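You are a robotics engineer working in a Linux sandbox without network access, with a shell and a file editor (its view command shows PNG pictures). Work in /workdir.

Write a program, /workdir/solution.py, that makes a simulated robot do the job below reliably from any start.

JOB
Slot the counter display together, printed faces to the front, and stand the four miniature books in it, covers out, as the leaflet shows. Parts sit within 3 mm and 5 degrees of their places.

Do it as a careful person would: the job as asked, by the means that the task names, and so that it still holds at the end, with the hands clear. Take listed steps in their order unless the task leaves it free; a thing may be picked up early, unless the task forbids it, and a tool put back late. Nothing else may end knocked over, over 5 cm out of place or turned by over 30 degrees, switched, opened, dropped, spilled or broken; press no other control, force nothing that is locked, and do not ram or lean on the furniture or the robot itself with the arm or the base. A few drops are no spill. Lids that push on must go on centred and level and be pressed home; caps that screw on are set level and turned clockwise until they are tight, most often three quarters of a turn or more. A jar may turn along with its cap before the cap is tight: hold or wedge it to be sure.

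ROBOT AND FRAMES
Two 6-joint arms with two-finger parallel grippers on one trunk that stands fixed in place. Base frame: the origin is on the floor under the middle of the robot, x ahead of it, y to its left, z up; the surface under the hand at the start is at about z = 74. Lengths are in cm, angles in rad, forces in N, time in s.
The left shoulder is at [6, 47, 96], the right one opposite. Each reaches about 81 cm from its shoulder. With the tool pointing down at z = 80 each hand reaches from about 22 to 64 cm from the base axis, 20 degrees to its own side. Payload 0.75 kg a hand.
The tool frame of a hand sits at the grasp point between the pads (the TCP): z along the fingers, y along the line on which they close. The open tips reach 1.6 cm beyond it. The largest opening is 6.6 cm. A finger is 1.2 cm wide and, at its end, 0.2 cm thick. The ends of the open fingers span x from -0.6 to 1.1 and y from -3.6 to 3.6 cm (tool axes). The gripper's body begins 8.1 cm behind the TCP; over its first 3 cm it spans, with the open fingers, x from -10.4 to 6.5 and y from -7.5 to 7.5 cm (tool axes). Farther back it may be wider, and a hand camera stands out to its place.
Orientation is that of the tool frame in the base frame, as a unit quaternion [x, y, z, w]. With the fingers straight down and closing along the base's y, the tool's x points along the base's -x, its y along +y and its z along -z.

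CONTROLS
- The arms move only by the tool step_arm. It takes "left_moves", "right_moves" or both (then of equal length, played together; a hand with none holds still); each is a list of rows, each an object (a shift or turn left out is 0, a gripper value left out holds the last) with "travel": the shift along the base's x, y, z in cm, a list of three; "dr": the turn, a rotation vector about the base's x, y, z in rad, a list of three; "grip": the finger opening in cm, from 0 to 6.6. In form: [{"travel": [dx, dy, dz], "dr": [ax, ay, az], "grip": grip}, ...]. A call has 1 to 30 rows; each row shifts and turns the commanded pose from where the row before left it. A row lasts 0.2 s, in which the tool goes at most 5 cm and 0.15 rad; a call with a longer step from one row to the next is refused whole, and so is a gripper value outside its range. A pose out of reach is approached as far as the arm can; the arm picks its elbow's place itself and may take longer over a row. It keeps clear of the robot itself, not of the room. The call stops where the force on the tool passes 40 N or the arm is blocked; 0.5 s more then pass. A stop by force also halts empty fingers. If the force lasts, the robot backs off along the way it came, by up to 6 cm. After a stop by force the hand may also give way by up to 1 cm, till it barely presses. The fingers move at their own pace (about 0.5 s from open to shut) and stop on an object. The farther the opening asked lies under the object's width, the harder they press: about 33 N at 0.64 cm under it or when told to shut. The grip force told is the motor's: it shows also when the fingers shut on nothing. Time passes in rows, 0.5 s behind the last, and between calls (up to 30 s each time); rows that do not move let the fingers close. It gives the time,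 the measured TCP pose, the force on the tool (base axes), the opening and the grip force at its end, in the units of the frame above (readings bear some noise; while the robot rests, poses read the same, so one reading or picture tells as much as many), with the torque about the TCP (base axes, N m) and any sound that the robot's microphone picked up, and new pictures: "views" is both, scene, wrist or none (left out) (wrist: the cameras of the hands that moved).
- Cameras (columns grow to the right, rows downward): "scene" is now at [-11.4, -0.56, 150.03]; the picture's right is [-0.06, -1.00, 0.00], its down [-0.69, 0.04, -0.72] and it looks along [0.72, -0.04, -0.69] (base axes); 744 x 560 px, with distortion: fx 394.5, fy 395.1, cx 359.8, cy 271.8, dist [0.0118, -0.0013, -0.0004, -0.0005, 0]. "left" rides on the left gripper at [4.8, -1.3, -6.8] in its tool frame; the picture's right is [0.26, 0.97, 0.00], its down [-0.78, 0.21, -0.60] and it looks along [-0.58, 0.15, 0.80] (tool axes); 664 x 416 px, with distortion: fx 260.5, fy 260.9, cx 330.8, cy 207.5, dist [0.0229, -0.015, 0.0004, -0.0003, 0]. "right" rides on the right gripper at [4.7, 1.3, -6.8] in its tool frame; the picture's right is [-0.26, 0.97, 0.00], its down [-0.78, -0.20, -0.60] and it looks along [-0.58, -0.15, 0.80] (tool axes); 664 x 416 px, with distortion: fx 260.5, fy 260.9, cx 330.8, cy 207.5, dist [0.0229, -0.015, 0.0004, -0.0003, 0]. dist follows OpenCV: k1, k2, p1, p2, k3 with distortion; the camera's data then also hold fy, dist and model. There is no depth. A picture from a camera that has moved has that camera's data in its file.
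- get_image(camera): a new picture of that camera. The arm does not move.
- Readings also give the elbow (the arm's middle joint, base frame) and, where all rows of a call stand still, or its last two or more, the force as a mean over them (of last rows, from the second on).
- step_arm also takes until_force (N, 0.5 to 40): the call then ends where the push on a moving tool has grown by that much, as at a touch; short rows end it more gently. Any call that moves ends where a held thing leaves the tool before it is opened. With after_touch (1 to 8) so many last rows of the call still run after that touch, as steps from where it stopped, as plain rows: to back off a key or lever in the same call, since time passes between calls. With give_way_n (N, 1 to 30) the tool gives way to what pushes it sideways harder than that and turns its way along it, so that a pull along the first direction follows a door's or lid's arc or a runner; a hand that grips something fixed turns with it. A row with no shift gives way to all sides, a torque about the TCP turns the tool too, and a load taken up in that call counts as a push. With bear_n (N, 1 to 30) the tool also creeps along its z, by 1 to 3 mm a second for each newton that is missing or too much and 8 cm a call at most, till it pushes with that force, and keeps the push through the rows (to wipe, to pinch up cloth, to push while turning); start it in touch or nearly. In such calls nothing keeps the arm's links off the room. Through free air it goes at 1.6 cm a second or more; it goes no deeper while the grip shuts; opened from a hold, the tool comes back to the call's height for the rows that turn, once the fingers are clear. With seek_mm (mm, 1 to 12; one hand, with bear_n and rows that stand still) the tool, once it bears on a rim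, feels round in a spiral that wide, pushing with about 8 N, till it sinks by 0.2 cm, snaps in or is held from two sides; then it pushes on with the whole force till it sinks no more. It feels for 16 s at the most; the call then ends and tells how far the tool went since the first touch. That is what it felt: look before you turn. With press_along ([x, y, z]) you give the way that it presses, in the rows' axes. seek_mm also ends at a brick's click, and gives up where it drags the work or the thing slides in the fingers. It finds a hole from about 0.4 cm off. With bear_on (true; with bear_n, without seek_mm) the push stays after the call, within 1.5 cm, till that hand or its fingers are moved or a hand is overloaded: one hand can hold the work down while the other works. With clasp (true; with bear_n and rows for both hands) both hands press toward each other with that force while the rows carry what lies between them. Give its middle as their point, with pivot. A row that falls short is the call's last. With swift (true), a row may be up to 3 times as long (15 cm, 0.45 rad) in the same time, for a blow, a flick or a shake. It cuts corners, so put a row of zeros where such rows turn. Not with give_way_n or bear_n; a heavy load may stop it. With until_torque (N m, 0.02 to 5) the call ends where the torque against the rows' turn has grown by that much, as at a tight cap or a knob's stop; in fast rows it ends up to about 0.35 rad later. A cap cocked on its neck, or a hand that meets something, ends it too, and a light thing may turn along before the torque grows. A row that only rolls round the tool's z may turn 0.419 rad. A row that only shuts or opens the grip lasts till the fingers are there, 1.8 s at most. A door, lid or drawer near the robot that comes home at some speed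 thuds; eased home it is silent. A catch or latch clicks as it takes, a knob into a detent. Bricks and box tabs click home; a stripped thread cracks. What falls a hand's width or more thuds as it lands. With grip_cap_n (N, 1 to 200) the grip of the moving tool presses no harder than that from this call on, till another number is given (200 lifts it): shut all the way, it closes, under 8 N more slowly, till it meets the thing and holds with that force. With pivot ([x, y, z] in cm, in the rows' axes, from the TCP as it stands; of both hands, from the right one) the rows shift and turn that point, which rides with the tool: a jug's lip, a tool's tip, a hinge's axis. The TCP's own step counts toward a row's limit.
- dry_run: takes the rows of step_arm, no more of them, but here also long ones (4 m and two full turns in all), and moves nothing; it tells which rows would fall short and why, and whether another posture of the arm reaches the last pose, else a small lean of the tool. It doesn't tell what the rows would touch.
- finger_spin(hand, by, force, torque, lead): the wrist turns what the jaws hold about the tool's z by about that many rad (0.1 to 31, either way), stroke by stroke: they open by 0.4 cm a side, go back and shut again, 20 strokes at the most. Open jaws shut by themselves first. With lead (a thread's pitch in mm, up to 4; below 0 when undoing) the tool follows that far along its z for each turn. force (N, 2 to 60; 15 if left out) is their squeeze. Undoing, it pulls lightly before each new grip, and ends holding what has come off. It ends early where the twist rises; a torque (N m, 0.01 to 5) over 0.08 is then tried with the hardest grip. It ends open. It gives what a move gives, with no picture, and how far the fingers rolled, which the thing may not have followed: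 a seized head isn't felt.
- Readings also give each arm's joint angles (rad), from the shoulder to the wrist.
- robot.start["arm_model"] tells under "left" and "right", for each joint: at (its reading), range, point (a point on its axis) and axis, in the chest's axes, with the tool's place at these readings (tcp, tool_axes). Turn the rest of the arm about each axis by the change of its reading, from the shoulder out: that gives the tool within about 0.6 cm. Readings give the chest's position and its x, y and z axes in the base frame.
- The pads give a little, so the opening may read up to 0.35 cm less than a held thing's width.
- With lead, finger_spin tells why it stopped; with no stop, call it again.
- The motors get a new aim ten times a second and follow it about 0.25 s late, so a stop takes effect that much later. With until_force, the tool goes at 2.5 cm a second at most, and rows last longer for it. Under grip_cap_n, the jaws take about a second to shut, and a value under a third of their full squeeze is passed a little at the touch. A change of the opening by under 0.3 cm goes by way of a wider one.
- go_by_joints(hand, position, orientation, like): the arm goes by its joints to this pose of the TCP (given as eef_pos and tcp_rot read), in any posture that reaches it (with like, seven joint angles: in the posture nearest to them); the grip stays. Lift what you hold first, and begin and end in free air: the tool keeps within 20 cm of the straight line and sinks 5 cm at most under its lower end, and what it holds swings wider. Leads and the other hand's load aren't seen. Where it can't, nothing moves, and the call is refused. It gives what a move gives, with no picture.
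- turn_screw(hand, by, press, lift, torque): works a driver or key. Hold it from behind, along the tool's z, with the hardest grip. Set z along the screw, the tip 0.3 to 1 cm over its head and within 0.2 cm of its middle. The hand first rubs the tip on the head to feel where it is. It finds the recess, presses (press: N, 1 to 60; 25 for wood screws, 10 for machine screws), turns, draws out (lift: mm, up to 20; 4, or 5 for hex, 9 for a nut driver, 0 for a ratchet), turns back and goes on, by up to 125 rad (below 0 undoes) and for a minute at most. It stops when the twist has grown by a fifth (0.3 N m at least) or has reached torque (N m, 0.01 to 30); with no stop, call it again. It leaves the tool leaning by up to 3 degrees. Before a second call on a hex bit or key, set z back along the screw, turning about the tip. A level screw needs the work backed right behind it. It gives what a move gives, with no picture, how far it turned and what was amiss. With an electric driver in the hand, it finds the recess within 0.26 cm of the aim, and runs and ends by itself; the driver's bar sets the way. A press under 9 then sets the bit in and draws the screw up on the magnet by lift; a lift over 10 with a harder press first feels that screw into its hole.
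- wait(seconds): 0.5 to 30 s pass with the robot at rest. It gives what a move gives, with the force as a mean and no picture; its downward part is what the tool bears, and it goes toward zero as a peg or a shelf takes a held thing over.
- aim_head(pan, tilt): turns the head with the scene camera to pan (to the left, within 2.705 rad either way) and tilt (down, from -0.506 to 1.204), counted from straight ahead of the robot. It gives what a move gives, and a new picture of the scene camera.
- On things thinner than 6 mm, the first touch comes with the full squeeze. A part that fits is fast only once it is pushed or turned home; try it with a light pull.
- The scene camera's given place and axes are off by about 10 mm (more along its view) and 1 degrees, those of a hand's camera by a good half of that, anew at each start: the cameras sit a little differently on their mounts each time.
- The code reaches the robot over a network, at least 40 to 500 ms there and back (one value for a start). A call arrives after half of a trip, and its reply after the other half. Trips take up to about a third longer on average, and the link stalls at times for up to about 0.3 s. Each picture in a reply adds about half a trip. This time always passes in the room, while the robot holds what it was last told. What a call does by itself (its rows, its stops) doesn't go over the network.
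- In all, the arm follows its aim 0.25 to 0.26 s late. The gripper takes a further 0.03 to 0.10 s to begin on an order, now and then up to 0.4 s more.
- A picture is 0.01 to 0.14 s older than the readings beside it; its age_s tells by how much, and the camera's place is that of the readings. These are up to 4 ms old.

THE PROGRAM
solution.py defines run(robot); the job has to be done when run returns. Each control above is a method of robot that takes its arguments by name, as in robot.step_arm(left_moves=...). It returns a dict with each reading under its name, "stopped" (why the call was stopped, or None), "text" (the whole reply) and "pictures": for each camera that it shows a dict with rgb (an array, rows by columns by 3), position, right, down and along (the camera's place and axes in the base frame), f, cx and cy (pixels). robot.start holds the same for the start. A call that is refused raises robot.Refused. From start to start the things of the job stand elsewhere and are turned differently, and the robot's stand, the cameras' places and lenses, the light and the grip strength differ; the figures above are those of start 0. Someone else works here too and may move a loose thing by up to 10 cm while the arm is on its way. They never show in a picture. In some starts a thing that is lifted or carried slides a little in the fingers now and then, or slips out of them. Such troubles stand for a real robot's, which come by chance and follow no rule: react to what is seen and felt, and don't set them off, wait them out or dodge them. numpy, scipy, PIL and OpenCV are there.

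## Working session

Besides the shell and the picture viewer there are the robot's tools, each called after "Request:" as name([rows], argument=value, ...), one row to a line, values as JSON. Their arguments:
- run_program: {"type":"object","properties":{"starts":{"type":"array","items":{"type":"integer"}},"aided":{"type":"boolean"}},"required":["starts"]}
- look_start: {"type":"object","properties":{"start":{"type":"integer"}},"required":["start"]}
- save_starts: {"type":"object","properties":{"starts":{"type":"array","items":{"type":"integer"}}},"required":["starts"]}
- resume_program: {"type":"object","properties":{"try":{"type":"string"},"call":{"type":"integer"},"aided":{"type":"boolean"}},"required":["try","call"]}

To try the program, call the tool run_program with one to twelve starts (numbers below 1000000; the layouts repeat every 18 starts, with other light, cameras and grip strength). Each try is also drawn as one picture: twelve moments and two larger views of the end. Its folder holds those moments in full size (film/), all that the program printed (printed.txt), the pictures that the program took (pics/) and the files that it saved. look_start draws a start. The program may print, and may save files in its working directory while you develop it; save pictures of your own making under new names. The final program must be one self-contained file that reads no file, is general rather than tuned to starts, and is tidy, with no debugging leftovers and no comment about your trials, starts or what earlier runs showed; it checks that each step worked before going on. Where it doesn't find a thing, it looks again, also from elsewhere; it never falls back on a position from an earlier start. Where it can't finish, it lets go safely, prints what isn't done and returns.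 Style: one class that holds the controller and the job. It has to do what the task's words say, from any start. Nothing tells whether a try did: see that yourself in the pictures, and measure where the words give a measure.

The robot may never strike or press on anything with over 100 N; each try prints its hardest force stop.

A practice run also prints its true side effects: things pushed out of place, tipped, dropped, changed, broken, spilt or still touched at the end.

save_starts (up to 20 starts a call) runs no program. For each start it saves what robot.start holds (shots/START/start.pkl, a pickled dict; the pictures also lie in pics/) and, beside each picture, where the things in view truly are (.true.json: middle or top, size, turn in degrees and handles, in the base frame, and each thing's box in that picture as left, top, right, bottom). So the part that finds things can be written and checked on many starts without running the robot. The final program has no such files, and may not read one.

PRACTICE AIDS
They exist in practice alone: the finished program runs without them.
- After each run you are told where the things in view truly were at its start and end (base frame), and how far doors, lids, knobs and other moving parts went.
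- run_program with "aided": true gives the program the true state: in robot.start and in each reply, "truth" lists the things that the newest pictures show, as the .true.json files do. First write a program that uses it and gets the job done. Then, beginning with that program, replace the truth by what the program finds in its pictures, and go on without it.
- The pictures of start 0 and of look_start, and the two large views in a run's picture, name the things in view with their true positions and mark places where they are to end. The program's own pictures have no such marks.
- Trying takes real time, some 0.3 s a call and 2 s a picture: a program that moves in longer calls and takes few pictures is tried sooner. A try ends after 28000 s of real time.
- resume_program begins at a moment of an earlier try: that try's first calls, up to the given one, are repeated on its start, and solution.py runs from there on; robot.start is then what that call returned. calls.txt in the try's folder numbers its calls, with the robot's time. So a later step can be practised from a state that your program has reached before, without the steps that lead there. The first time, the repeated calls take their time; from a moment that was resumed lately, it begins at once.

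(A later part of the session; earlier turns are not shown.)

View /workdir/runs/041_start208/film.png

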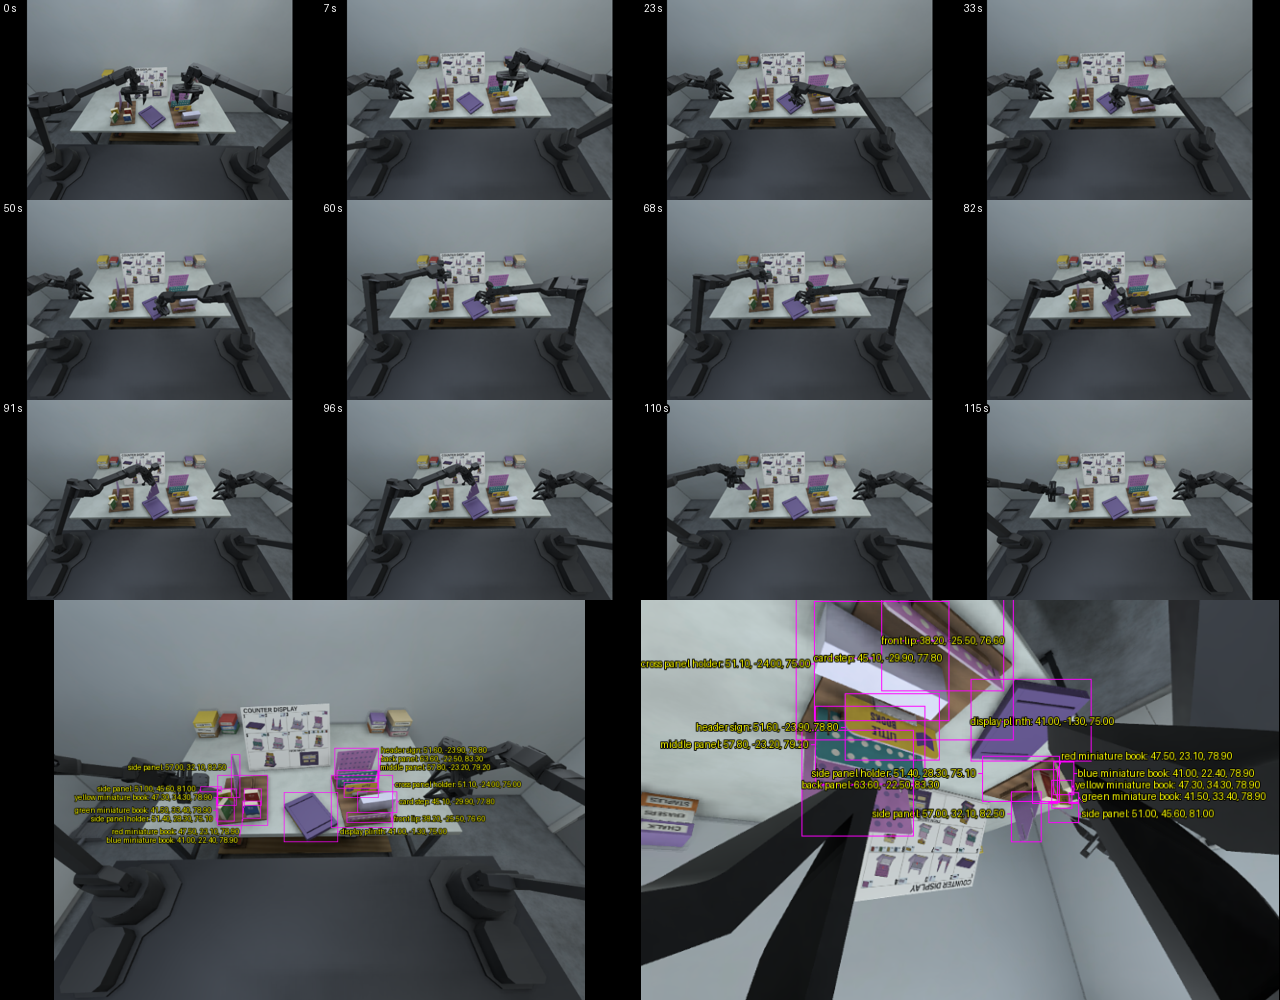

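```bash
cd /workdir; cat src/g_core.py
```

```text
# ---------------------------------------------------------------- the robot at work

# The least step that each joint makes reliably from rest (rad), and the way (cm) that gets them all sliding.
LEAST_STEP = np.array([1.3, 7, 7, 7, 7, 6]) / 1000
RUN_UP = 1.5
OPEN = 6.6

# The robot's platform, with the berth that the arms give it, and their pedestals.
BODY = [(np.eye(4), *box) for box in np.array([[(-40, -70, 0), (19, 70, 84)],
                                               [(-2, 39, 0), (14, 55, 100)], [(-2, -55, 0), (14, -39, 100)]])]


class Assembler:
    """Drives the two arms and does the job.  A step that fails raises RuntimeError."""

    def __init__(self, robot):
        self.robot = robot
        self.shapes = make_shapes()
        self.frames, self.hands, self.lenses, self.whites, self.front = {}, {}, {}, {}, 27.0
        self.votes = {name: np.zeros(2) for name in ("plinth",) + BOOKS}
        self.done, self.gone, self.dropped, self.fallen = [], set(), set(), set()
        self.tries, self.grasps_used, self.setbacks = Counter(), Counter(), 0
        start = robot.start
        for name in HANDS:
            angles = np.array(start[name + "_joint angles"])[MOTORS]
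            arm = make_arm(start["arm_model"][name], start["chest position"])
            self.hands[name] = Record(
                name=name, eye=name + " eye", hold=name + " hold", side=1 if name == "left" else -1, arm=arm,
                held=None, width=0.0, errand=None, aim=angles + friction(arm, angles)[0][0],
                sag=np.zeros(6), repeats=0, offsets=np.zeros(9), rest=np.zeros(6),
                doubt=np.diag(np.append(np.array([0.7, 0.8, 0.9, 1.4, 1.6, 1.8]) * DEG, [0.2] * 3) ** 2))
            read = shift(*start[name + "_eef_pos"])
            read[:3, :3] = Rotation.from_quat(start[name + "_tcp_rot"]).as_matrix()
            self.frames[name] = frame(read)
            self.frames[name + " eye"] = frame(inverse(read) @ camera_pose(start["pictures"][name]), name)
            self.frames[name + " hold"] = frame(np.eye(4), name)
        self.note(start)

    # ------------------------------------------------------------ where the hands are

    def other(self, hand):
        return self.hands["right" if hand.name == "left" else "left"]

    def note(self, reply):
        """Takes over the readings of a reply."""
        for hand in self.hands.values():
            hand.angles = np.array(reply[hand.name + "_joint angles"])[MOTORS]
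            hand.gap = reply[hand.name + "_finger_gap"]
            self.frames[hand.name].pose = self.tool_at(hand, hand.angles)[0]
        return reply

    def pose(self, name):
        return placed(self.frames, name)

    def middle(self, name):
        return carry(self.pose(name), [0, 0, self.shapes[name].high[2] / 2])

    def tool_at(self, hand, angles):
        """Where the tool truly is when the joints read these angles."""
        tools = forward(hand.arm, angles + hand.offsets[:6])[0]
        return displaced(tools, hand.rest + np.append(hand.offsets[6:], [0] * 3))

    def angles_for(self, hand, poses):
        angles, room = backward(hand.arm, displaced(poses, -hand.rest - np.append(hand.offsets[6:], [0] * 3)))
        return angles - hand.offsets[:6], room

    def learn_offsets(self, hand, sigma):
        """Explains the tool's pose, as a picture gave it, by offsets of the joints and the shoulder."""
        seen, hand.rest = self.frames[hand.name].pose, np.zeros(6)
        slopes = np.c_[jacobian(hand.arm, hand.angles), np.eye(6, 3)]
        noise = np.diag(spread(0.15, 0.15, 0.15, 0.35, 0.35, 0.35) ** 2 + np.repeat(sigma.reshape(2, 3).max(1), 3) ** 2)
        gain = hand.doubt @ slopes.T @ np.linalg.inv(slopes @ hand.doubt @ slopes.T + noise)
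        hand.offsets = hand.offsets + gain @ difference(seen, self.tool_at(hand, hand.angles)[0])
        hand.doubt = 1.03 * (hand.doubt - gain @ slopes @ hand.doubt)
        hand.rest = difference(seen, self.tool_at(hand, hand.angles)[0])

    # ------------------------------------------------------------ moving

    def play(self, hand, path, gap=None, free=True):
        """Takes the joints through these angles, aiming past them by their friction and sag.

        In free air, the sag is learnt anew from where the joints come to rest."""
        path = np.array([hand.angles, *path])
        sags, spans = friction(hand.arm, path)
        slack, run = np.clip((hand.aim - path[0] - sags[0] - hand.sag) / spans[0], -1, 1), np.zeros(6)
        aims = [hand.aim]
        for step, angles, sag, span in zip(np.diff(path, axis=0), path[1:], sags[1:], spans[1:]):
            run = np.where(step * run < 0, 0, run) + step
            slack = np.clip(slack + step / 0.001, -1, 1) * (run != 0)
            aims.append(angles + sag + hand.sag + slack * span)
        self.send(hand, aims, gap)
        if free:
            hand.repeats = hand.repeats + 1 if np.abs(path[-1] - path[0]).max() < 0.1 else 0
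            slid = (np.maximum(np.abs(run), np.abs(path[-1] - path[0])) > LEAST_STEP) & (slack != 0)
            gain = (0.5, 0.8, 0.5, 0.35)[min(hand.repeats, 3)] * slid
            hand.sag = np.clip(hand.sag + gain * (path[-1] - hand.angles), -3 * spans[-1], 3 * spans[-1])

    def reckon_aim(self, hand, lag):
        """Corrects the record of the arm's aim where, in free air, the joints lag by more than sag can explain."""
        span = 1.5 * friction(hand.arm, hand.angles)[1][0]
        sag = np.clip(lag, -span, span)
        hand.aim, hand.sag = hand.aim - lag + sag, np.where(sag == lag, hand.sag, sag)

    def send(self, hand, aims, gap=None):
        poses = forward(hand.arm, aims)[0]
        rows = []
        for six in map(difference, poses[1:], poses):
            count = int(max(np.linalg.norm(six[:3]) / 4.8, np.linalg.norm(six[3:]) / 0.145)) + 1
            row = {"travel": (six[:3] / count).tolist(), "dr": (six[3:] / count).tolist()}
            rows += [row if gap is None else dict(row, grip=gap)] * count
        hand.aim = aims[-1]
        for first in range(0, len(rows), 30):
            reply = self.note(self.robot.step_arm(**{hand.name + "_moves": rows[first:first + 30]}))
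            if why := reply["stopped"] or next((key for key in reply if "out of reach" in key), None):
                hand.aim = self.slack_aim(hand)
                raise RuntimeError(f"the {hand.name} arm was stopped: {why}")

    def set_gap(self, hand, gap):
        self.note(self.robot.step_arm(**{hand.name + "_moves": [{"grip": gap}]}))

    def slack_aim(self, hand):
        """The aim at which the arm stays where it is and presses on nothing."""
        return hand.angles + friction(hand.arm, hand.angles)[0][0] + hand.sag

    def path_for(self, hand, poses):
        angles, room = self.angles_for(hand, poses)
        if room.min() < -0.1 or np.abs(np.diff([hand.angles, *angles], axis=0)).max() > 1.0:
            raise RuntimeError(f"the {hand.name} hand cannot reach")
        return angles

    def slide(self, hand, pose, pace=1.0, gap=None, free=True):
        """Moves the tool along a straight line, by pace (cm) a row, and ends gently."""
        poses = line(self.pose(hand.name), pose, pace)
        last = poses[-2] if len(poses) > 1 else self.pose(hand.name)
        poses = [*poses[:-1], displaced(last, 0.7 * difference(pose, last)), pose]
        self.play(hand, self.path_for(hand, poses), gap, free)

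    def stroke(self, hand, start, end, point=(0, 0, TIP), free=True):
        """Draws the tool back to start, and takes it to end at an even pace.

        Only joints that slide all the way stop where they should.  So those with
        little to do are left where they stick, and the others make up for it at
        a point of the tool."""
        plain = self.path_for(hand, [start, *line(start, end, 0.28)])
        slopes = jacobian(hand.arm, plain[-1])
        slopes[:3] += np.cross(slopes[3:].T, end[:3, :3] @ point).T
        slopes *= np.array([1, 1, 0.7, 4, 4, 7])[:, None]
        idle = np.abs(plain[-1] - plain[0]) < 0.0013 * len(plain)
        stuck, path = np.zeros(6, bool), plain
        for joints in ([1, 2, 3, 4, 5], [0]):
            stuck[joints] = (idle & (np.abs(path[-1] - hand.angles) < LEAST_STEP * (1 if free else 1.6)))[joints]
            path = np.where(stuck, hand.angles, plain)
            live = slopes[:, ~stuck]
            damped = np.linalg.inv(live.T @ live + 60 * np.eye(live.shape[1]))
            path[:, ~stuck] -= (path - plain) @ slopes.T @ live @ damped
        away = np.linalg.norm(difference(start, self.pose(hand.name))[:3])
        back = np.linspace(hand.angles, path[0], 2 + int(away / 0.8))
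        self.play(hand, [*back[1:], *path, *path[-1:].repeat(0 if free else 2, 0)], free=free)

    def wiggle(self, hand, point, radius, sink=0.0):
        """Swings a point of the tool twice round a level circle by the wrist alone, while the arm pushes down."""
        tool = shift(z=-sink) @ forward(hand.arm, hand.aim)[0][0]
        wrist = carry(tool @ inverse(hand.arm.tool), hand.arm.points[4])
        lever = carry(tool, point) - wrist
        phases = np.arange(10) * 2 * np.pi / 5
        turns = np.cross([0, 0, 1], np.c_[np.cos(phases), np.sin(phases), 0 * phases]) * radius / lever[2]
        poses = [shift(*wrist) @ twist([0, 0, 0, *by]) @ shift(*-wrist) @ tool for by in turns]
        self.send(hand, [hand.aim, *backward(hand.arm, poses + [tool] * 3)[0]])

    def miss(self, hand, pose, points, axes):
        """How far points of the tool are from where they would be at this pose, along these axes."""
        return np.abs((carry(self.pose(hand.name), points) - carry(pose, points)) @ axes[:3, :3]).max(0)

    def settle(self, hand, start, end, slack, points=((0, 0, TIP),), axes=None):
        """Repeats a stroke till it leaves points of the tool within slack of where they belong."""
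        for _ in range(4):
            self.stroke(hand, start, end, np.mean(points, 0))
            miss = self.miss(hand, end, points, end if axes is None else axes)
            if np.all(miss <= slack):
                return
        if miss.max() > 0.9:
            raise RuntimeError(f"something is in the {hand.name} hand's way")

    # ------------------------------------------------------------ planning

    def boxes(self, names):
        return [(self.pose(name), low, high) for name in names for low, high in self.frames[name].shape.boxes]

    def fixtures(self):
        """Boxes around the robot's own body, and around the leaflet behind the work."""
        return BODY + [(shift(self.front + DEPTH + 2, 0, TABLE_Z) @ turn(y=12), *np.array([(0, -35, 0), (9, 30, 28)]))]

    def things(self, *but):
        """The names of what stands about, apart from what is held."""
        held = [hand.held for hand in self.hands.values()]
        return [name for name, part in self.frames.items() if part.shape and name not in held + list(but)]

    def arm_boxes(self, hand, angles=None):
        angles = hand.angles if angles is None else angles
        tool, wide = self.tool_at(hand, angles)[0], hand.gap / 2
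        fingers = [((-1.7, -wide - 1.5, -2.5), (1.7, wide + 1.5, TIP)), ((-2.7, -wide - 3, -8.1), (3, wide + 3, -2.5))]
        boxes = [(tool, *np.array(box)) for box in [*HAND_BOXES, *fingers]] + limb_boxes(hand.arm, angles)
        if hand.held:
            part = tool @ inverse(self.pose(hand.name)) @ self.pose(hand.held)
            boxes += [(part, *box) for box in self.shapes[hand.held].boxes]
        return boxes

    def room_along(self, hand, angles, boxes):
        """How near the hand, its load and its forearm come to the boxes at each row of angles."""
        tools, parts = self.tool_at(hand, angles), [HAND_SKIN, finger_skin(hand.gap)]
        if hand.held:
            parts.append(carry(inverse(self.pose(hand.name)) @ self.pose(hand.held), self.shapes[hand.held].rim))
        rooms = [clearance(tools, points, boxes) for points in parts]
        return np.minimum.reduce(rooms + [forearm_room(hand.arm, angles, boxes)])

    def stops(self, hand, angles):
        """Joint angles around these, mostly higher and nearer to the shoulder, that a route may go by."""
        tool = self.tool_at(hand, angles)[0]
        home = np.append(hand.arm.points[1, :2] - tool[:2, 3], 0)
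        home /= np.linalg.norm(home)
        moves = [[0, 0, up] + home * back
                 for up, back in ((4, 0), (9, 0), (15, 0), (5, 4), (10, 5), (15, 7), (20, 12), (8, 12))]
        moves += [-tool[:3, 2] * back for back in (4, 9)]
        poses = [shift(*move) @ tool for move in moves]
        for six in np.random.default_rng(self.setbacks).standard_normal((50, 6)) * spread(7, 7, 6, 15, 15, 20):
            poses.append(displaced(tool, six + np.append(4 * home + [0, 0, 10], [0, 0, 0])))
        angles, room = self.angles_for(hand, poses)
        return angles[room > 1.5]

    def route(self, hand, goal):
        """A path of joint angles to the goal that keeps clear of everything, or None."""
        boxes = self.boxes(self.things()) + self.arm_boxes(self.other(hand)) + self.fixtures()
        ends = np.array([hand.angles, goal])
        tight, spots = self.room_along(hand, ends, boxes), self.tool_at(hand, ends)[:, :3, 3]

        def clear(angles):
            away = np.linalg.norm(self.tool_at(hand, angles)[:, None, :3, 3] - spots, axis=2)
            return self.room_along(hand, angles, boxes) >= np.minimum((tight - 0.25 + 0.2 * away).min(1), 2.4)

        if tight[1] < 0.2:
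            return None
        drawn_in = [0.3, -0.35, 1.5, 0, 1.5, ends[:, 5].mean()]
        nodes = np.vstack([self.stops(hand, ends[0]), self.stops(hand, goal), drawn_in])
        nodes = np.vstack([ends, nodes[clear(nodes)]])
        lengths = np.linalg.norm((nodes[:, None] - nodes) * [4, 4, 3, 1, 1.5, 1], axis=2) + 0.15
        checked = np.zeros(lengths.shape, bool)
        for _ in range(500):
            onward, way = dijkstra(lengths, indices=1, return_predecessors=True)[1], [0]
            while way[-1] > 1 or len(way) == 1:
                way.append(onward[way[-1]])
            if way[-1] < 0:
                break
            legs = list(zip(way, way[1:]))
            for a, b in sorted(legs, key=min):
                checked[a, b] = checked[a, b] or clear(joint_line(hand.arm, nodes[a], nodes[b], 1.5)).all()
                if not checked[a, b]:
                    lengths[a, b] = lengths[b, a] = 0
                    break
            else:
                return np.vstack([joint_line(hand.arm, nodes[a], nodes[b], 2.4 if hand.held else 3.6) for a, b in legs])
        return None

    def travel(self, hand, pose, gap=None, make_room=True):
        """Takes the tool to a pose through free air.  The other hand gives way if it has to."""
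        angles, room = self.angles_for(hand, pose)
        if room[0] < 0:
            raise RuntimeError(f"the {hand.name} hand cannot reach")
        path = self.route(hand, angles[0])
        if path is None and make_room and not self.other(hand).held:
            self.park(self.other(hand), False)
            path = self.route(hand, angles[0])
        if path is None:
            raise RuntimeError(f"the {hand.name} hand finds no free way")
        meant = path[-1] + hand.sag
        self.play(hand, path, gap)
        self.reckon_aim(hand, meant - hand.angles)

    def park(self, hand, make_room=True):
        """Takes a hand out to the side, from where it looks at the table's middle."""
        pose = shift(32, 38 * hand.side, 101) @ turn(z=-62 * hand.side) @ turn(y=-33) @ DOWN
        if np.abs(difference(pose, self.pose(hand.name))[:3]).max() > 2:
            self.travel(hand, pose, OPEN, make_room)

    # ------------------------------------------------------------ looking

    def mask(self, view, camera, own=None, tools=None):
        """Marks where the robot hides things in a view."""
        hulls = []
        for hand in self.hands.values():
            tool, angles = (tools or {}).get(hand.name, (self.pose(hand.name), hand.angles))
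            hulls += [carry(tool, part) for sign in (1, -1) for part in finger_points(hand.gap, sign)]
            if hand.name != own:
                hulls += map(box_corners, [(tool, *box) for box in HAND_BOXES] + limb_boxes(hand.arm, angles))
        view.hidden = cv2.dilate(hull_mask(view, [carry(inverse(camera), hull) for hull in hulls]), np.ones((7, 7)))

    def look(self, *cameras):
        views = []
        for camera in cameras:
            picture = self.robot.get_image(camera=camera)["pictures"][camera]
            if camera not in self.whites:
                self.whites[camera] = table_white(picture)
            view = develop(picture, self.whites[camera])
            view.front = self.front
            if camera == "scene":
                view.camera, view.aside = camera, 1.5
                self.frames.setdefault(camera, frame(camera_pose(picture)))
            else:
                view.camera, view.aside, view.gap = camera + " eye", 2.0, self.hands[camera].gap
            self.mask(view, self.pose(view.camera), camera)
            self.lenses[camera] = Record(size=view.size, focal=view.focal, centre=view.centre, dist=view.dist)
            views.append(view)
        return views

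    def mover(self, name):
        """The frame by which a thing is moved in a fit: its own, or for a held one that between the fingertips."""
        return next((hand.hold for hand in self.hands.values() if hand.held == name), name)

    def doubt(self, name):
        """How far a thing may be from where it was last seen.  The sides are free to lean till the back ties them."""
        parent = self.frames[name].parent
        if self.mover(name) != name:
            return HOLD_DOUBT if name in CARDS else CLAMP_DOUBT
        if name in self.done:
            return NUDGE_DOUBT if name not in CARDS else SEAT_DOUBT if "back" in self.done else LEANING_DOUBT
        if name in CARDS and parent:
            return RACK_DOUBT if parent in HOLDERS else LANDING_DOUBT
        return STAND_DOUBT if name in STANDS else SMALL_DOUBT if parent or level(self.pose(name)) else FALLEN_DOUBT

    def borne_out(self, name, result):
        """Whether a fit found enough of a thing's edges.

        A card may also be vouched for by what it stands in, and the step, which is
        as pale as the table, by the one picture that shows it best."""
        parent = self.frames[name].parent
        if name == "step" and parent is None and result.best[name] > 0.58:
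            return True
        need = (0.36 if parent else 0.4 if name == "plinth" else 0.5) * 0.9 ** min(self.setbacks, 3)
        group = [other for other in self.group(parent) if other in result.count] if parent in STANDS else [name]
        weights = [result.count[other] + 1 for other in group]
        vouched = name in CARDS and np.average([result.share[other] for other in group], weights=weights) > 0.45
        return result.count[name] >= 10 and result.share[name] >= (0.6 * need if vouched else need)

    def refit(self, views, names, others=(), scale=1.0):
        """Fits the hands that took the views, and these things, to the pictures, and tells which things show.

        The others only help to place the cameras.  Where the first of the things
        is not borne out, nothing is changed."""
        free = {}
        for view in views:
            if view.camera == "scene":
                free["scene"] = HAND_DOUBT / 2
            else:
                free[self.frames[view.camera].parent] = HAND_DOUBT
        cameras, movers = list(free), {name: self.mover(name) for name in [*names, *others]}
        for name in sorted(movers, key=lambda name: len(lineage(self.frames, name))):
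            free[movers[name]] = self.doubt(name) * (1 if name in self.done or movers[name] in CARDS else scale)
        before = {name: self.frames[name].pose for name in free}
        result = fit(self.frames, views, list(movers), free)
        result.shown = [name for name in movers if self.borne_out(name, result)]
        kept = []
        if names[0] in result.shown:
            kept = cameras + [movers[name] for name in names if name in result.shown or name in STANDS]
        loose = [name for name in result.shown if kept and name in self.votes and self.frames[name].parent is None]
        votes = {name: self.ballot(name, views) for name in loose if name in BOOKS or not self.done}
        for name in free:
            if name not in kept:
                self.frames[name].pose = before[name]
            elif name in HANDS:
                self.learn_offsets(self.hands[name], result.sigma[name])
        for name in self.done if kept else ():
            if name in CARDS and result.count.get(name, 0) >= 60:
                (self.gone.add if result.share[name] < 0.16 else self.gone.discard)(name)
        for name, cast_votes in votes.items():
            self.count_votes(name, cast_votes)
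        return result

    def ballot(self, name, views):
        """Rows of what speaks for a thing's facing and for its being the right way up.

        A book's covers have a say once it is known which end is its top."""
        votes = [(facing_vote(self.frames, view, name), title_vote(self.frames, view, name)) for view in views]
        if name in BOOKS and self.votes[name][1] >= 0.5:
            votes += [(cover_vote(self.frames, view, name), 0) for view in views]
        return np.array(votes)

    def count_votes(self, name, votes):
        """Adds up the votes.  Where more speaks against it, a thing's record is turned round or over."""
        totals = self.votes[name] + (votes * np.abs(votes)).sum(0)
        for total, half_turn in zip(totals, half_turns(self.shapes[name])):
            if total < 0:
                self.frames[name].pose = self.frames[name].pose @ half_turn
        self.votes[name] = np.abs(totals)

    def group(self, name):
        """A thing and all that stands in it."""
        return [name] + [other for other, part in self.frames.items() if part.parent == name]

    def ground(self, spots, *but):
        """The height of the table, of a holder's board or of the display's floors at these spots."""
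        heights = np.full(len(spots), TABLE_Z)
        for name in STANDS + ("step",) * ("step" in self.done):
            if name in self.frames and name not in but:
                top = self.shapes[name].boxes[0, 1]
                heights[(np.abs(carry(inverse(self.pose(name)), spots))[:, :2] < top[:2]).all(1)] += top[2]
        return heights

    def find_in_rack(self, name, views):
        """Tells whether a card that has slipped out of the fingers has dropped back between its rails."""
        holder, rack = RACKS[name]
        fits = [(0.3, self.frames[name])]
        for along in range(-4, 5, 2):
            self.frames[name] = frame(rack @ shift(along), holder, self.shapes[name])
            result = fit(self.frames, views, [name], {name: RACK_DOUBT * [3, 1, 1, 1, 1, 1]})
            fits.append((result.share[name] * (result.count[name] >= 25), self.frames[name]))
        self.frames[name] = max(fits, key=lambda entry: entry[0])[1]
        return self.frames[name].parent == holder

    def ways_to_rest(self, name):
        """Sets of stances in which a thing is searched for.  After a trouble, it may have fallen over."""
        shape, group = self.shapes[name], self.group(name)
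        if name in HOLDERS:
            return [stances(shape, range(-130, -49, 5))]
        kinds = [stances(shape, range(0, 180 if group in (["plinth"], ["step"]) else 360, 12))]
        if name in CARDS:
            return kinds * (name == "header") + [stances(shape, range(0, 360, 15), tilts) for tilts in SPRAWLS]
        return kinds + [stances(shape, range(0, 360, 20), TUMBLES)] * bool(name in BOOKS and self.setbacks)

    def lookalikes(self, name, pose):
        """A pose, and those in which the thing has much the same outline."""
        centre = shift(*self.shapes[name].boxes[0].mean(0))
        return [pose @ centre @ turn(y=by) @ inverse(centre) for by in (0, *LOOKALIKES.get(name, ()))]

    def try_pose(self, name, views, match, pose):
        """Fits a thing from a pose with this match of colours.  The answer is the fit's merit and its frames."""
        group, shape, core = self.group(name), self.shapes[name], self.shapes[name].boxes.mean(1)
        cards = self.boxes([other for other in self.things(*group) if other in CARDS and other not in self.done])
        books = self.boxes([other for other in self.things(name) if other in BOOKS and name in BOOKS])
        if min(clearance(shift(z=0.5) @ pose, core if name in CARDS else shape.rim, cards),
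               clearance(shift(z=0.5) @ pose, core, books)) < 0:
            return Record(merit=0)
        frames = {other: frame(**vars(part)) for other, part in self.frames.items()}
        frames[name].pose = pose
        free = {part: self.doubt(part) for part in group}
        free[name] = 2.5 * (FALLEN_DOUBT if not level(pose) else STAND_DOUBT if name in STANDS else SMALL_DOUBT)
        free[name][2:5] *= not level(pose)
        result = fit(frames, views, group, free)
        merit = result.share[name] + 0.5 * match - 0.1 * (not level(pose))
        return Record(merit=merit * (result.count[name] >= (35 if name in CARDS else 8)), match=match, frames=frames)

    def find(self, name, views, xs=None, ys=(-60, 52)):
        """Searches the views for a thing, and tells whether it is there."""
        xs = xs or (self.front - 5, self.front + DEPTH - 4 * (name in CARDS))
        if name in CARDS and self.find_in_rack(name, views):
            return True
        self.frames.setdefault(name, frame(np.eye(4), None, self.shapes[name]))
        for card, (holder, pose) in RACKS.items():
            if holder == name:
                self.frames.setdefault(card, frame(pose, holder, self.shapes[card]))
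        found = [entry for ways in self.ways_to_rest(name) for entry in
                 search(self.frames, views, self.group(name), ways, xs, ys, lambda spots: self.ground(spots, name))]
        top = max(match for match, _ in found)
        found = [entry for entry in found if entry[0] >= (0.4 if name in CARDS else 0.6) * top]
        found += [(top, self.pose(name))] * (name in CARDS)
        for _ in range(1 + (name in CARDS)):
            fits = [self.try_pose(name, views, match, alike)
                    for match, pose in found for alike in self.lookalikes(name, pose)]
            best = max(fits, key=lambda entry: entry.merit, default=Record(merit=0))
            if best.merit > 0:
                found = [(best.match, best.frames[name].pose)]
        if best.merit <= 0.55:
            return False
        self.frames = best.frames
        if name in self.votes and len(self.group(name)) == 1:
            self.votes[name] = np.array([0, 9.0 * level(self.pose(name))])
        return True

    def share_seen(self, hand, angles, points):
        """What share of the points a hand's camera would see at these joint angles."""
        tool, lens = self.tool_at(hand, angles)[0], self.lenses[hand.name]
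        camera = tool @ self.frames[hand.eye].pose
        self.mask(lens, camera, hand.name, {hand.name: (tool, angles)})
        seen = carry(inverse(camera), points)
        bodies = bodies_before(self.frames, camera, [hand.held for hand in self.hands.values()]).values()
        pixels = project(lens, seen)
        return np.mean(within(lens, pixels, 12) & (lookup(lens.hidden, pixels[:, None])[:, 0] == 0)
                       & (cast(bodies, camera, seen / seen[:, 2:])[0] > seen[:, 2] - 1))

    def watch(self, hand, points, azimuth, elevation=38, distance=23, busy=()):
        """Takes a hand to where its camera sees these points, as nearly as may be from the given side.

        busy are joint angles that the other arm is going to pass through."""
        other, eye, middle = self.other(hand), self.frames[hand.eye].pose, np.mean(points, 0)
        sight = eye[:3, :3] @ [0, -0.16, 0.987]
        upright = np.eye(4)
        upright[:3, :3] = Rotation.align_vectors([[0, 0, -1], [0, 1, 0]], [sight, [0, 1, 0]], [100, 1])[0].as_matrix()
        ways = np.array(list(product(range(-100, 101, 20), (-12, 0, 12, 24), range(-160, 161, 40), (0, 4, 9, 15))))
        costs = np.abs(ways) @ [1 / 22, 1 / 12, 1 / 90, 1 / 5]
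        poses = np.tile(shift(*middle), (len(ways), 1, 1))
        turns = Rotation.from_euler("ZYZ", ways[:, :3] + [azimuth + 180, elevation - 90, 0], degrees=True)
        poses[:, :3, :3] = turns.as_matrix()
        poses = poses @ upright
        targets = eye[:3, 3] + np.outer(distance + ways[:, 3], sight)
        poses[:, :3, 3] -= np.einsum("nij,nj->ni", poses[:, :3, :3], targets)
        angles, room = self.angles_for(hand, poses)
        fixed = self.boxes(self.things()) + self.fixtures()
        moving = [box for row in [other.angles, *busy] for box in self.arm_boxes(other, row)] if len(busy) else []
        order = np.array([number for number in np.argsort(costs) if room[number] > 1.5], int)
        best, least, tried = None, np.inf, 0
        for chosen in np.array_split(order, len(order) // 30 + 1):
            if not len(chosen) or costs[chosen[0]] > least or tried > 30:
                break
            free = np.minimum(self.room_along(hand, angles[chosen], fixed) + 0.5,
                              self.room_along(hand, angles[chosen], moving))
            for number in chosen[free > 3]:
                if costs[number] < least:
                    tried += 1
                    cost = costs[number] + 7 * (1 - self.share_seen(hand, angles[number], points))
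                    if cost < least:
                        best, least = poses[number], cost
        if best is None:
            raise RuntimeError(f"the {hand.name} hand finds no place to look from")
        if np.abs(difference(best, self.pose(hand.name)) * [1, 1, 1, 20, 20, 20]).max() > 2:
            self.travel(hand, best, OPEN)
```

```bash
cd /workdir; cat src/j_fit.py src/l_job.py; cat t72.py
```

```text
    # ------------------------------------------------------------ fitting the parts in

    def seat(self, name):
        return self.pose("plinth") @ SEATS[name]

    def worker(self, name):
        return self.hands["left" if name in SIDES + BOOKS else "right"]

    def stand_by(self, hand, name, grasp):
        """Takes the other hand to where it sees a part go into its seat."""
        seat, entry = self.seat(name), GATES[name][0]
        tools = [shift(z=rise) @ seat @ grasp @ shift(z=-back)
                 for rise, back in ((0, 0), (entry + 2, 0), (0, APPROACH))]
        wide = min(self.shapes[name].high[0], 7.5)
        points = carry(seat, corners(np.linspace(-wide, wide, 5), [0], np.linspace(entry * 0.4, entry + 3, 3)))
        azimuth = yaw_of(self.pose("plinth")) - (90 if hand.name == "right" else 0) + (0, -25, 25)[self.setbacks % 3]
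        self.watch(self.other(hand), points, azimuth, busy=self.angles_for(hand, np.array(tools))[0])

    def foot(self, hand):
        """The two ends of the held part's foot, in the tool's axes."""
        wide = min(self.shapes[hand.held].high[0], 7.5)
        return carry(inverse(self.pose(hand.name)) @ self.pose(hand.held), [(-wide, 0, 0), (wide, 0, 0)])

    def offsets(self, name):
        """How far the two ends of a part's foot are from their places, in the seat's axes."""
        wide = min(self.shapes[name].high[0], 7.5)
        ends = np.array([(-wide, 0, 0), (wide, 0, 0)])
        return carry(inverse(self.seat(name)) @ self.pose(name), ends) - ends

    def berth(self, name, height):
        """The pose at this height over its seat in which a part is in line with those that stand there.

        The middle panel keeps a little to the front till it has passed the step's edge."""
        seat = self.seat(name)
        if name == "header":
            back = inverse(seat) @ self.pose("back")
            return seat @ shift(-back[0, 3]) @ back @ shift(z=15 + height)
        if name not in CROSSES + ("step",):
            return seat @ shift(z=height)
        crossing = (SEATS[name][1, 3], 0, min(height, GATES[name][0]) + 1.4)
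        left, right = (carry(inverse(seat) @ self.pose(side), crossing) for side in SIDES)
        middle = (left + right)[:2] / 2 - [0, 0.12 * (name == "middle" and height > 5)]
        return seat @ shift(*middle, height) @ turn(z=np.arctan2(*(right - left)[1::-1]) / DEG)

    def over(self, hand, height):
        return self.tool_for(hand, self.berth(hand.held, height))

    def height(self, name):
        """How high over its seat the higher end of a part's foot is."""
        return self.offsets(name)[:, 2].max()

    def astray(self, hand):
        """How far the held part's foot is out of line, along and across."""
        level = self.offsets(hand.held)[:, 2].mean()
        return self.miss(hand, self.over(hand, level), self.foot(hand), self.seat(hand.held))[:2]

    def line_up(self, hand, start, height):
        """Brings the held part into line at this height, as both hands' cameras see it."""
        name = hand.held
        slack = np.array(SLACKS[name])
        for _ in range(3):
            self.settle(hand, self.over(hand, start), self.over(hand, height),
                        [*slack, 0.3], self.foot(hand), self.seat(name))
            self.expect(name, *HANDS)
            if np.all(self.astray(hand) < slack + 0.1) and np.ptp(self.offsets(name)[:, 2]) < 0.3:
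                return

    def push(self, hand, start, end, aside=(0, 0)):
        """Lowers the held part in one stroke, and works it down where it catches on an edge."""
        name, middle = hand.held, self.foot(hand).mean(0)
        aim = shift(*self.seat(name)[:2, :2] @ aside)
        self.stroke(hand, aim @ self.over(hand, start), aim @ self.over(hand, end), middle, free=False)
        for radius in (0.25, 0.35):
            if self.height(name) > end + 0.25 and np.all(self.astray(hand) < 0.42):
                self.wiggle(hand, middle, radius, 0.2)
        self.expect(name, *HANDS)

    def thread(self, hand):
        """Takes the held part through each of the narrow places over its seat."""
        name, ceiling = hand.held, np.inf
        for gate in GATES[name]:
            for attempt in range(7):
                start = min(gate + 0.45 + RUN_UP, max(ceiling, gate + 1.2))
                if self.height(name) < gate - 0.3:
                    break
                if attempt == 6:
                    raise RuntimeError(f"the {name} does not go in")
                if attempt or gate == GATES[name][0]:
                    self.line_up(hand, start, gate + 0.45)
                else:
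                    start = self.height(name)
                self.push(hand, start, gate - 0.6)
            ceiling = gate - 0.4

    def sidle(self, hand):
        """Takes the step in between the sides, which may lean.

        It goes in askew, so that one back corner comes first and eases its side outward."""
        middle = (inverse(self.seat("step")) @ self.berth("step", 10))[0, 3]
        way = (-1 if middle > 0 else 1) * (-1) ** self.setbacks

        def tool(aside, height, yaw):
            place = shift(middle + way * aside, 0, height) @ turn(z=way * yaw) @ shift(y=-2)
            return self.tool_for(hand, self.seat("step") @ place)

        self.settle(hand, tool(-0.5, 14.6, 6), tool(-0.5, 13, 6), 0.22, self.foot(hand), self.seat("step"))
        self.expect("step", *HANDS)
        for stops in ([(-0.5, 10.9, 6)], [(0.4, 10.9, 6), (0.4, 8.7, 6)], [(-middle * way, 7.8, 0)]):
            for stop in stops:
                self.slide(hand, tool(*stop), 0.35, free=False)
            self.expect("step", *HANDS)
            if self.height("step") > stops[-1][1] + 0.85:
                raise RuntimeError("the step does not go in")

    def entering(self, name):
        """Whether a part is over its seat and between the others."""
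        offsets = self.offsets(name)
        return np.abs(offsets[:, :2]).max() < 3.5 and offsets[:, 2].min() < GATES[name][0] + 1

    def porch(self, name):
        """Where a part waits before it goes in, in its seat's axes."""
        return shift(0, -2 * (name not in CARDS), GATES[name][0] + 2)

    def grasp_for(self, name):
        entries = [self.porch(name) @ turn(z=yaw) for yaw in ((-7, 7) if name == "step" else (0,))]
        return self.choose(self.worker(name), name, self.seat(name) @ shift(z=DROPS.get(name, 0)), entries)

    def cramped(self, hand):
        """Whether the held part has slid so far in the fingers that the hand has no room at its seat."""
        tool = self.over(hand, DROPS.get(hand.held, 0))
        return np.min(self.hand_room(hand, tool[None], OPENINGS[hand.held][1], self.boxes(self.things()))) < -0.15

    def fetch(self, name):
        """Takes a part and holds it over its seat."""
        hand = self.worker(name)
        if hand.held and name not in CARDS and self.cramped(hand):
            self.set_aside(hand)
        if name in self.fallen or self.awkward(name):
            self.retrieve(name)
        if name == "step" and not hand.held and self.grasp_for(name).cost > 100:
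            self.shelve_step()
        if not hand.held:
            grasp = self.grasp_for(name)
            self.stand_by(hand, name, grasp.carrying)
            self.take(hand, name, grasp)
        if not self.entering(name):
            self.travel(hand, self.tool_for(hand, self.seat(name) @ self.porch(name)))
        self.stand_by(hand, name, inverse(self.pose(name)) @ self.pose(hand.name))
        self.expect(name, *HANDS)
        if name not in CARDS and self.cramped(hand):
            raise RuntimeError(f"the {name} has slid in the fingers")
        return hand

    def centre(self, hand, start, weights):
        """Sets the held part down from this height, and again while it lands beside its place, along or across."""
        name, aside = hand.held, np.zeros(2)
        for attempt in range(5):
            self.push(hand, start, -0.1, aside)
            off = self.offsets(name).mean(0)[:2] * np.sign(weights)
            if np.linalg.norm(off * weights) < 0.11 + 0.015 * attempt:
                return
            aside -= 0.6 * off

    def lower(self, hand):
        """Takes the held part from its last narrow place down to its seat.

        A cross panel may slide the last of the way by itself."""
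        name = hand.held
        if name == "header":
            self.centre(hand, 1.4, (1, 0))
        elif name in CARDS:
            self.push(hand, self.height(name), DROPS.get(name, -0.1))
        else:
            if self.height(name) > 3:
                self.slide(hand, self.over(hand, 2), 0.6, free=False)
            self.line_up(hand, 2, 0.5)
            self.centre(hand, 2, (0.6, 1.2) if name == "step" else (1, 1))
        if self.height(name) > (GATES[name][-1] - 0.6 if name in CROSSES else 0.4):
            raise RuntimeError(f"the {name} does not go home")

    def fault(self, name):
        """How far (cm) a part that has been let go is from its place; 5 degrees count as 0.3."""
        if self.frames[name].parent != "plinth":
            return np.inf
        offsets = self.offsets(name)
        if name in CARDS:
            return max(0.8 * self.height(name), abs(offsets[:, 0].mean()) * (name == "header"))
        if name == "step":
            return np.abs(offsets * [0.8, 1.2, 0.8]).max()
        return max(np.linalg.norm(offsets.mean(0)), 0.06 * abs(wrap(yaw_of(self.pose(name)) - yaw_of(self.seat(name)))))

    def seated(self, name):
        """Whether a part is in its place.  After each try, less is asked of it."""
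        return self.fault(name) < min((0.195 if name in SIDES + CROSSES else 0.13) + 0.035 * self.tries[name], 0.3)

    def fit_in(self, name):
        """Puts a part in its place, and looks whether it stays there."""
        if self.tries[name] >= 5:
            raise RuntimeError(f"the {name} does not stay in its place")
        hand = self.fetch(name)
        if name != "step":
            self.thread(hand)
        elif self.height(name) > 7:
            self.sidle(hand)
        self.lower(hand)
        self.let_go(hand, OPENINGS[name][1], "plinth")
        self.tries[name] += 1
        if name not in CARDS:
            self.come_to_rest(name, SEATS[name])
        elif self.height(name) > 0.6:
            landings = [SEATS[name], self.frames[name].pose]
            self.likeliest(self.look(*HANDS), [name, "plinth", *self.done], [], landings, 1.0)
        self.expect(name, *HANDS)
        self.setbacks = 0

    def tick_off(self, name):
        """Counts a part as done.  One that stands in slots can do no more than lean."""
        self.done.append(name)
        self.fallen.discard(name)
        if name in SIDES + CROSSES:
            lean = rotvec(inverse(SEATS[name]) @ self.frames[name].pose)[0] / DEG
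            self.frames[name].pose = SEATS[name] @ turn(x=lean)

    # ------------------------------------------------------------ the job

    def assemble(self):
        """Goes on with the leaflet's steps from where they stand."""
        for hand in self.hands.values():
            if hand.errand is not None:
                self.put(hand, hand.errand)
        if not self.done and not self.fallen and not self.hands["left"].held:
            self.set_plinth()
        while True:
            waiting = [name for name in ORDER if name not in self.done]
            if not waiting:
                self.review()
                if len(self.done) == len(ORDER):
                    return
            elif seated := [name for name in waiting if self.seated(name)]:
                self.tick_off(seated[0])
            else:
                self.fit_in(self.hands["left"].held or self.next_book(waiting) if waiting[0] in BOOKS else waiting[0])

    def back_out(self):
        """Takes the hands, with what they still hold, out of the work."""
        self.note(self.robot.wait(seconds=1))
        for hand in self.hands.values():
            if hand.held and not self.holding(hand):
                slotted = hand.held in CARDS and self.entering(hand.held)
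                self.dropped.add(hand.held)
                self.fallen |= self.dropped & set(CARDS)
                self.let_go(hand, OPENINGS[hand.held][1], "plinth" if slotted else None)
            elif hand.held and self.entering(hand.held):
                rise = GATES[hand.held][0] + 2 - self.offsets(hand.held)[:, 2].min()
                self.slide(hand, shift(z=rise) @ self.pose(hand.name), 0.6, free=False)
            elif self.room_along(hand, hand.angles, self.boxes(self.things()))[0] < min(0.3 + 0.4 * self.setbacks, 1.9):
                self.slide(hand, shift(z=3) @ self.pose(hand.name) @ shift(z=0 if hand.held else -2), 0.6, free=False)

    def withdraw(self):
        """Sets down whatever is still held, and takes the hands clear."""
        with suppress(RuntimeError, self.robot.Refused):
            self.back_out()
        for hand in self.hands.values():
            with suppress(RuntimeError, self.robot.Refused):
                if hand.held:
                    self.set_aside(hand)
                self.park(hand)

    def work(self):
        """Does the whole job, goes on after troubles, and says how it ended."""
        surveyed = False
        for _ in range(25):
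            try:
                if not surveyed:
                    self.survey()
                    surveyed, self.setbacks = True, 0
                else:
                    self.back_out()
                    self.take_stock()
                self.assemble()
                break
            except (RuntimeError, self.robot.Refused) as trouble:
                print("Trouble:", trouble)
                self.setbacks += 1
                if self.setbacks > 6:
                    break
        self.withdraw()
        missing = [name for name in ORDER if name not in self.done or name in self.gone]
        print("Not in place: " + ", ".join(missing) if missing else "The display is assembled and the books are in it.")
"""replay of the pictures of an unaided try"""
from mock import *
class Pics(Assembler):
    def __init__(s,run):
        s.D=rundir(run); n=int(run.split('start')[1])
        d=pickle.load(open(f'/workdir/shots/{n}/start.pkl','rb'))
        s.true=truth_frames(json.load(open(f'/workdir/shots/{n}/pics/000_scene.true.json'))['things'])
        super().__init__(Record(start=d,Refused=ValueError,wait=lambda **k:None,aim_head=lambda **k:None,get_image=s.image))
        s.M={h.name:s.frames[h.eye].pose for h in s.hands.values()}
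        s.files=sorted(glob.glob(s.D+'/pics/*.png')); s.at=1; s.seen=[]
    def note(s,r):
        if r: super().note(r)
    def peek(s,camera):
        f=next(f for f in s.files if int(f.split('/')[-1][:3])>s.at and camera in f.split('/')[-1])
        p={k:np.array(v) if isinstance(v,list) else v for k,v in json.load(open(f[:-3]+'json')).items()}
        if camera in HANDS:
            h=s.hands[camera]; h.angles=backward(h.arm,camera_pose(p)@inverse(s.M[camera]))[0][0]; s.frames[camera].pose=s.tool_at(h,h.angles)[0]
        return f,p
    def image(s,camera):
        f,p=s.peek(camera); s.at=int(f.split('/')[-1][:3]); p['rgb']=cv2.imread(f)[...,::-1].copy(); return {'pictures':{camera:p}}
    def look(s,*c):
        for k in c: s.peek(k)
        s.views=super().look(*c); return s.views
    def play(s,h,path,gap=None,free=True):
        h.angles=path[-1]; h.gap=h.gap if gap is None else gap; s.frames[h.name].pose=s.tool_at(h,h.angles)[0]
    def err(s,n):
        return (s.pose(n)[:3,3]-s.true[n].pose[:3,3]).round(1),round(wrap(yaw_of(s.pose(n))-yaw_of(s.true[n].pose)))
    def count_votes(s,n,v):
        super().count_votes(n,v)
        if n in BOOKS: print('  ',s.at,'votes',n,v[:,0],'->',s.votes[n][0].round(2),'err',*s.err(n))
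    def find(s,n,*a,**k):
        r=super().find(n,*a,**k); print(s.at,'find',n,r,*s.err(n)); return r
    def refit(s,v,names,*a,**k):
        r=super().refit(v,names,*a,**k); print(s.at,'refit',names[0],' '.join('%s %d/%.2f'%(n,r.count[n],r.share[n]) for n in r.count if n in BOOKS)); return r
if __name__=='__main__':
    m=Pics(sys.argv[1]); m.survey()
    sheet([overlay(v,m.frames,600,'auto',list(BOOKS)) for v in m.views],3)
    pickle.dump((m.frames,m.votes,m.hands,m.whites,m.front,m.lenses),open('/workdir/tmp/p182.pkl','wb'))
```

Request:
save_starts(starts=[208])

```text
shots/208: start.pkl, pics/000_scene.true.json, pics/000_right.true.json, pics/000_left.true.json
```

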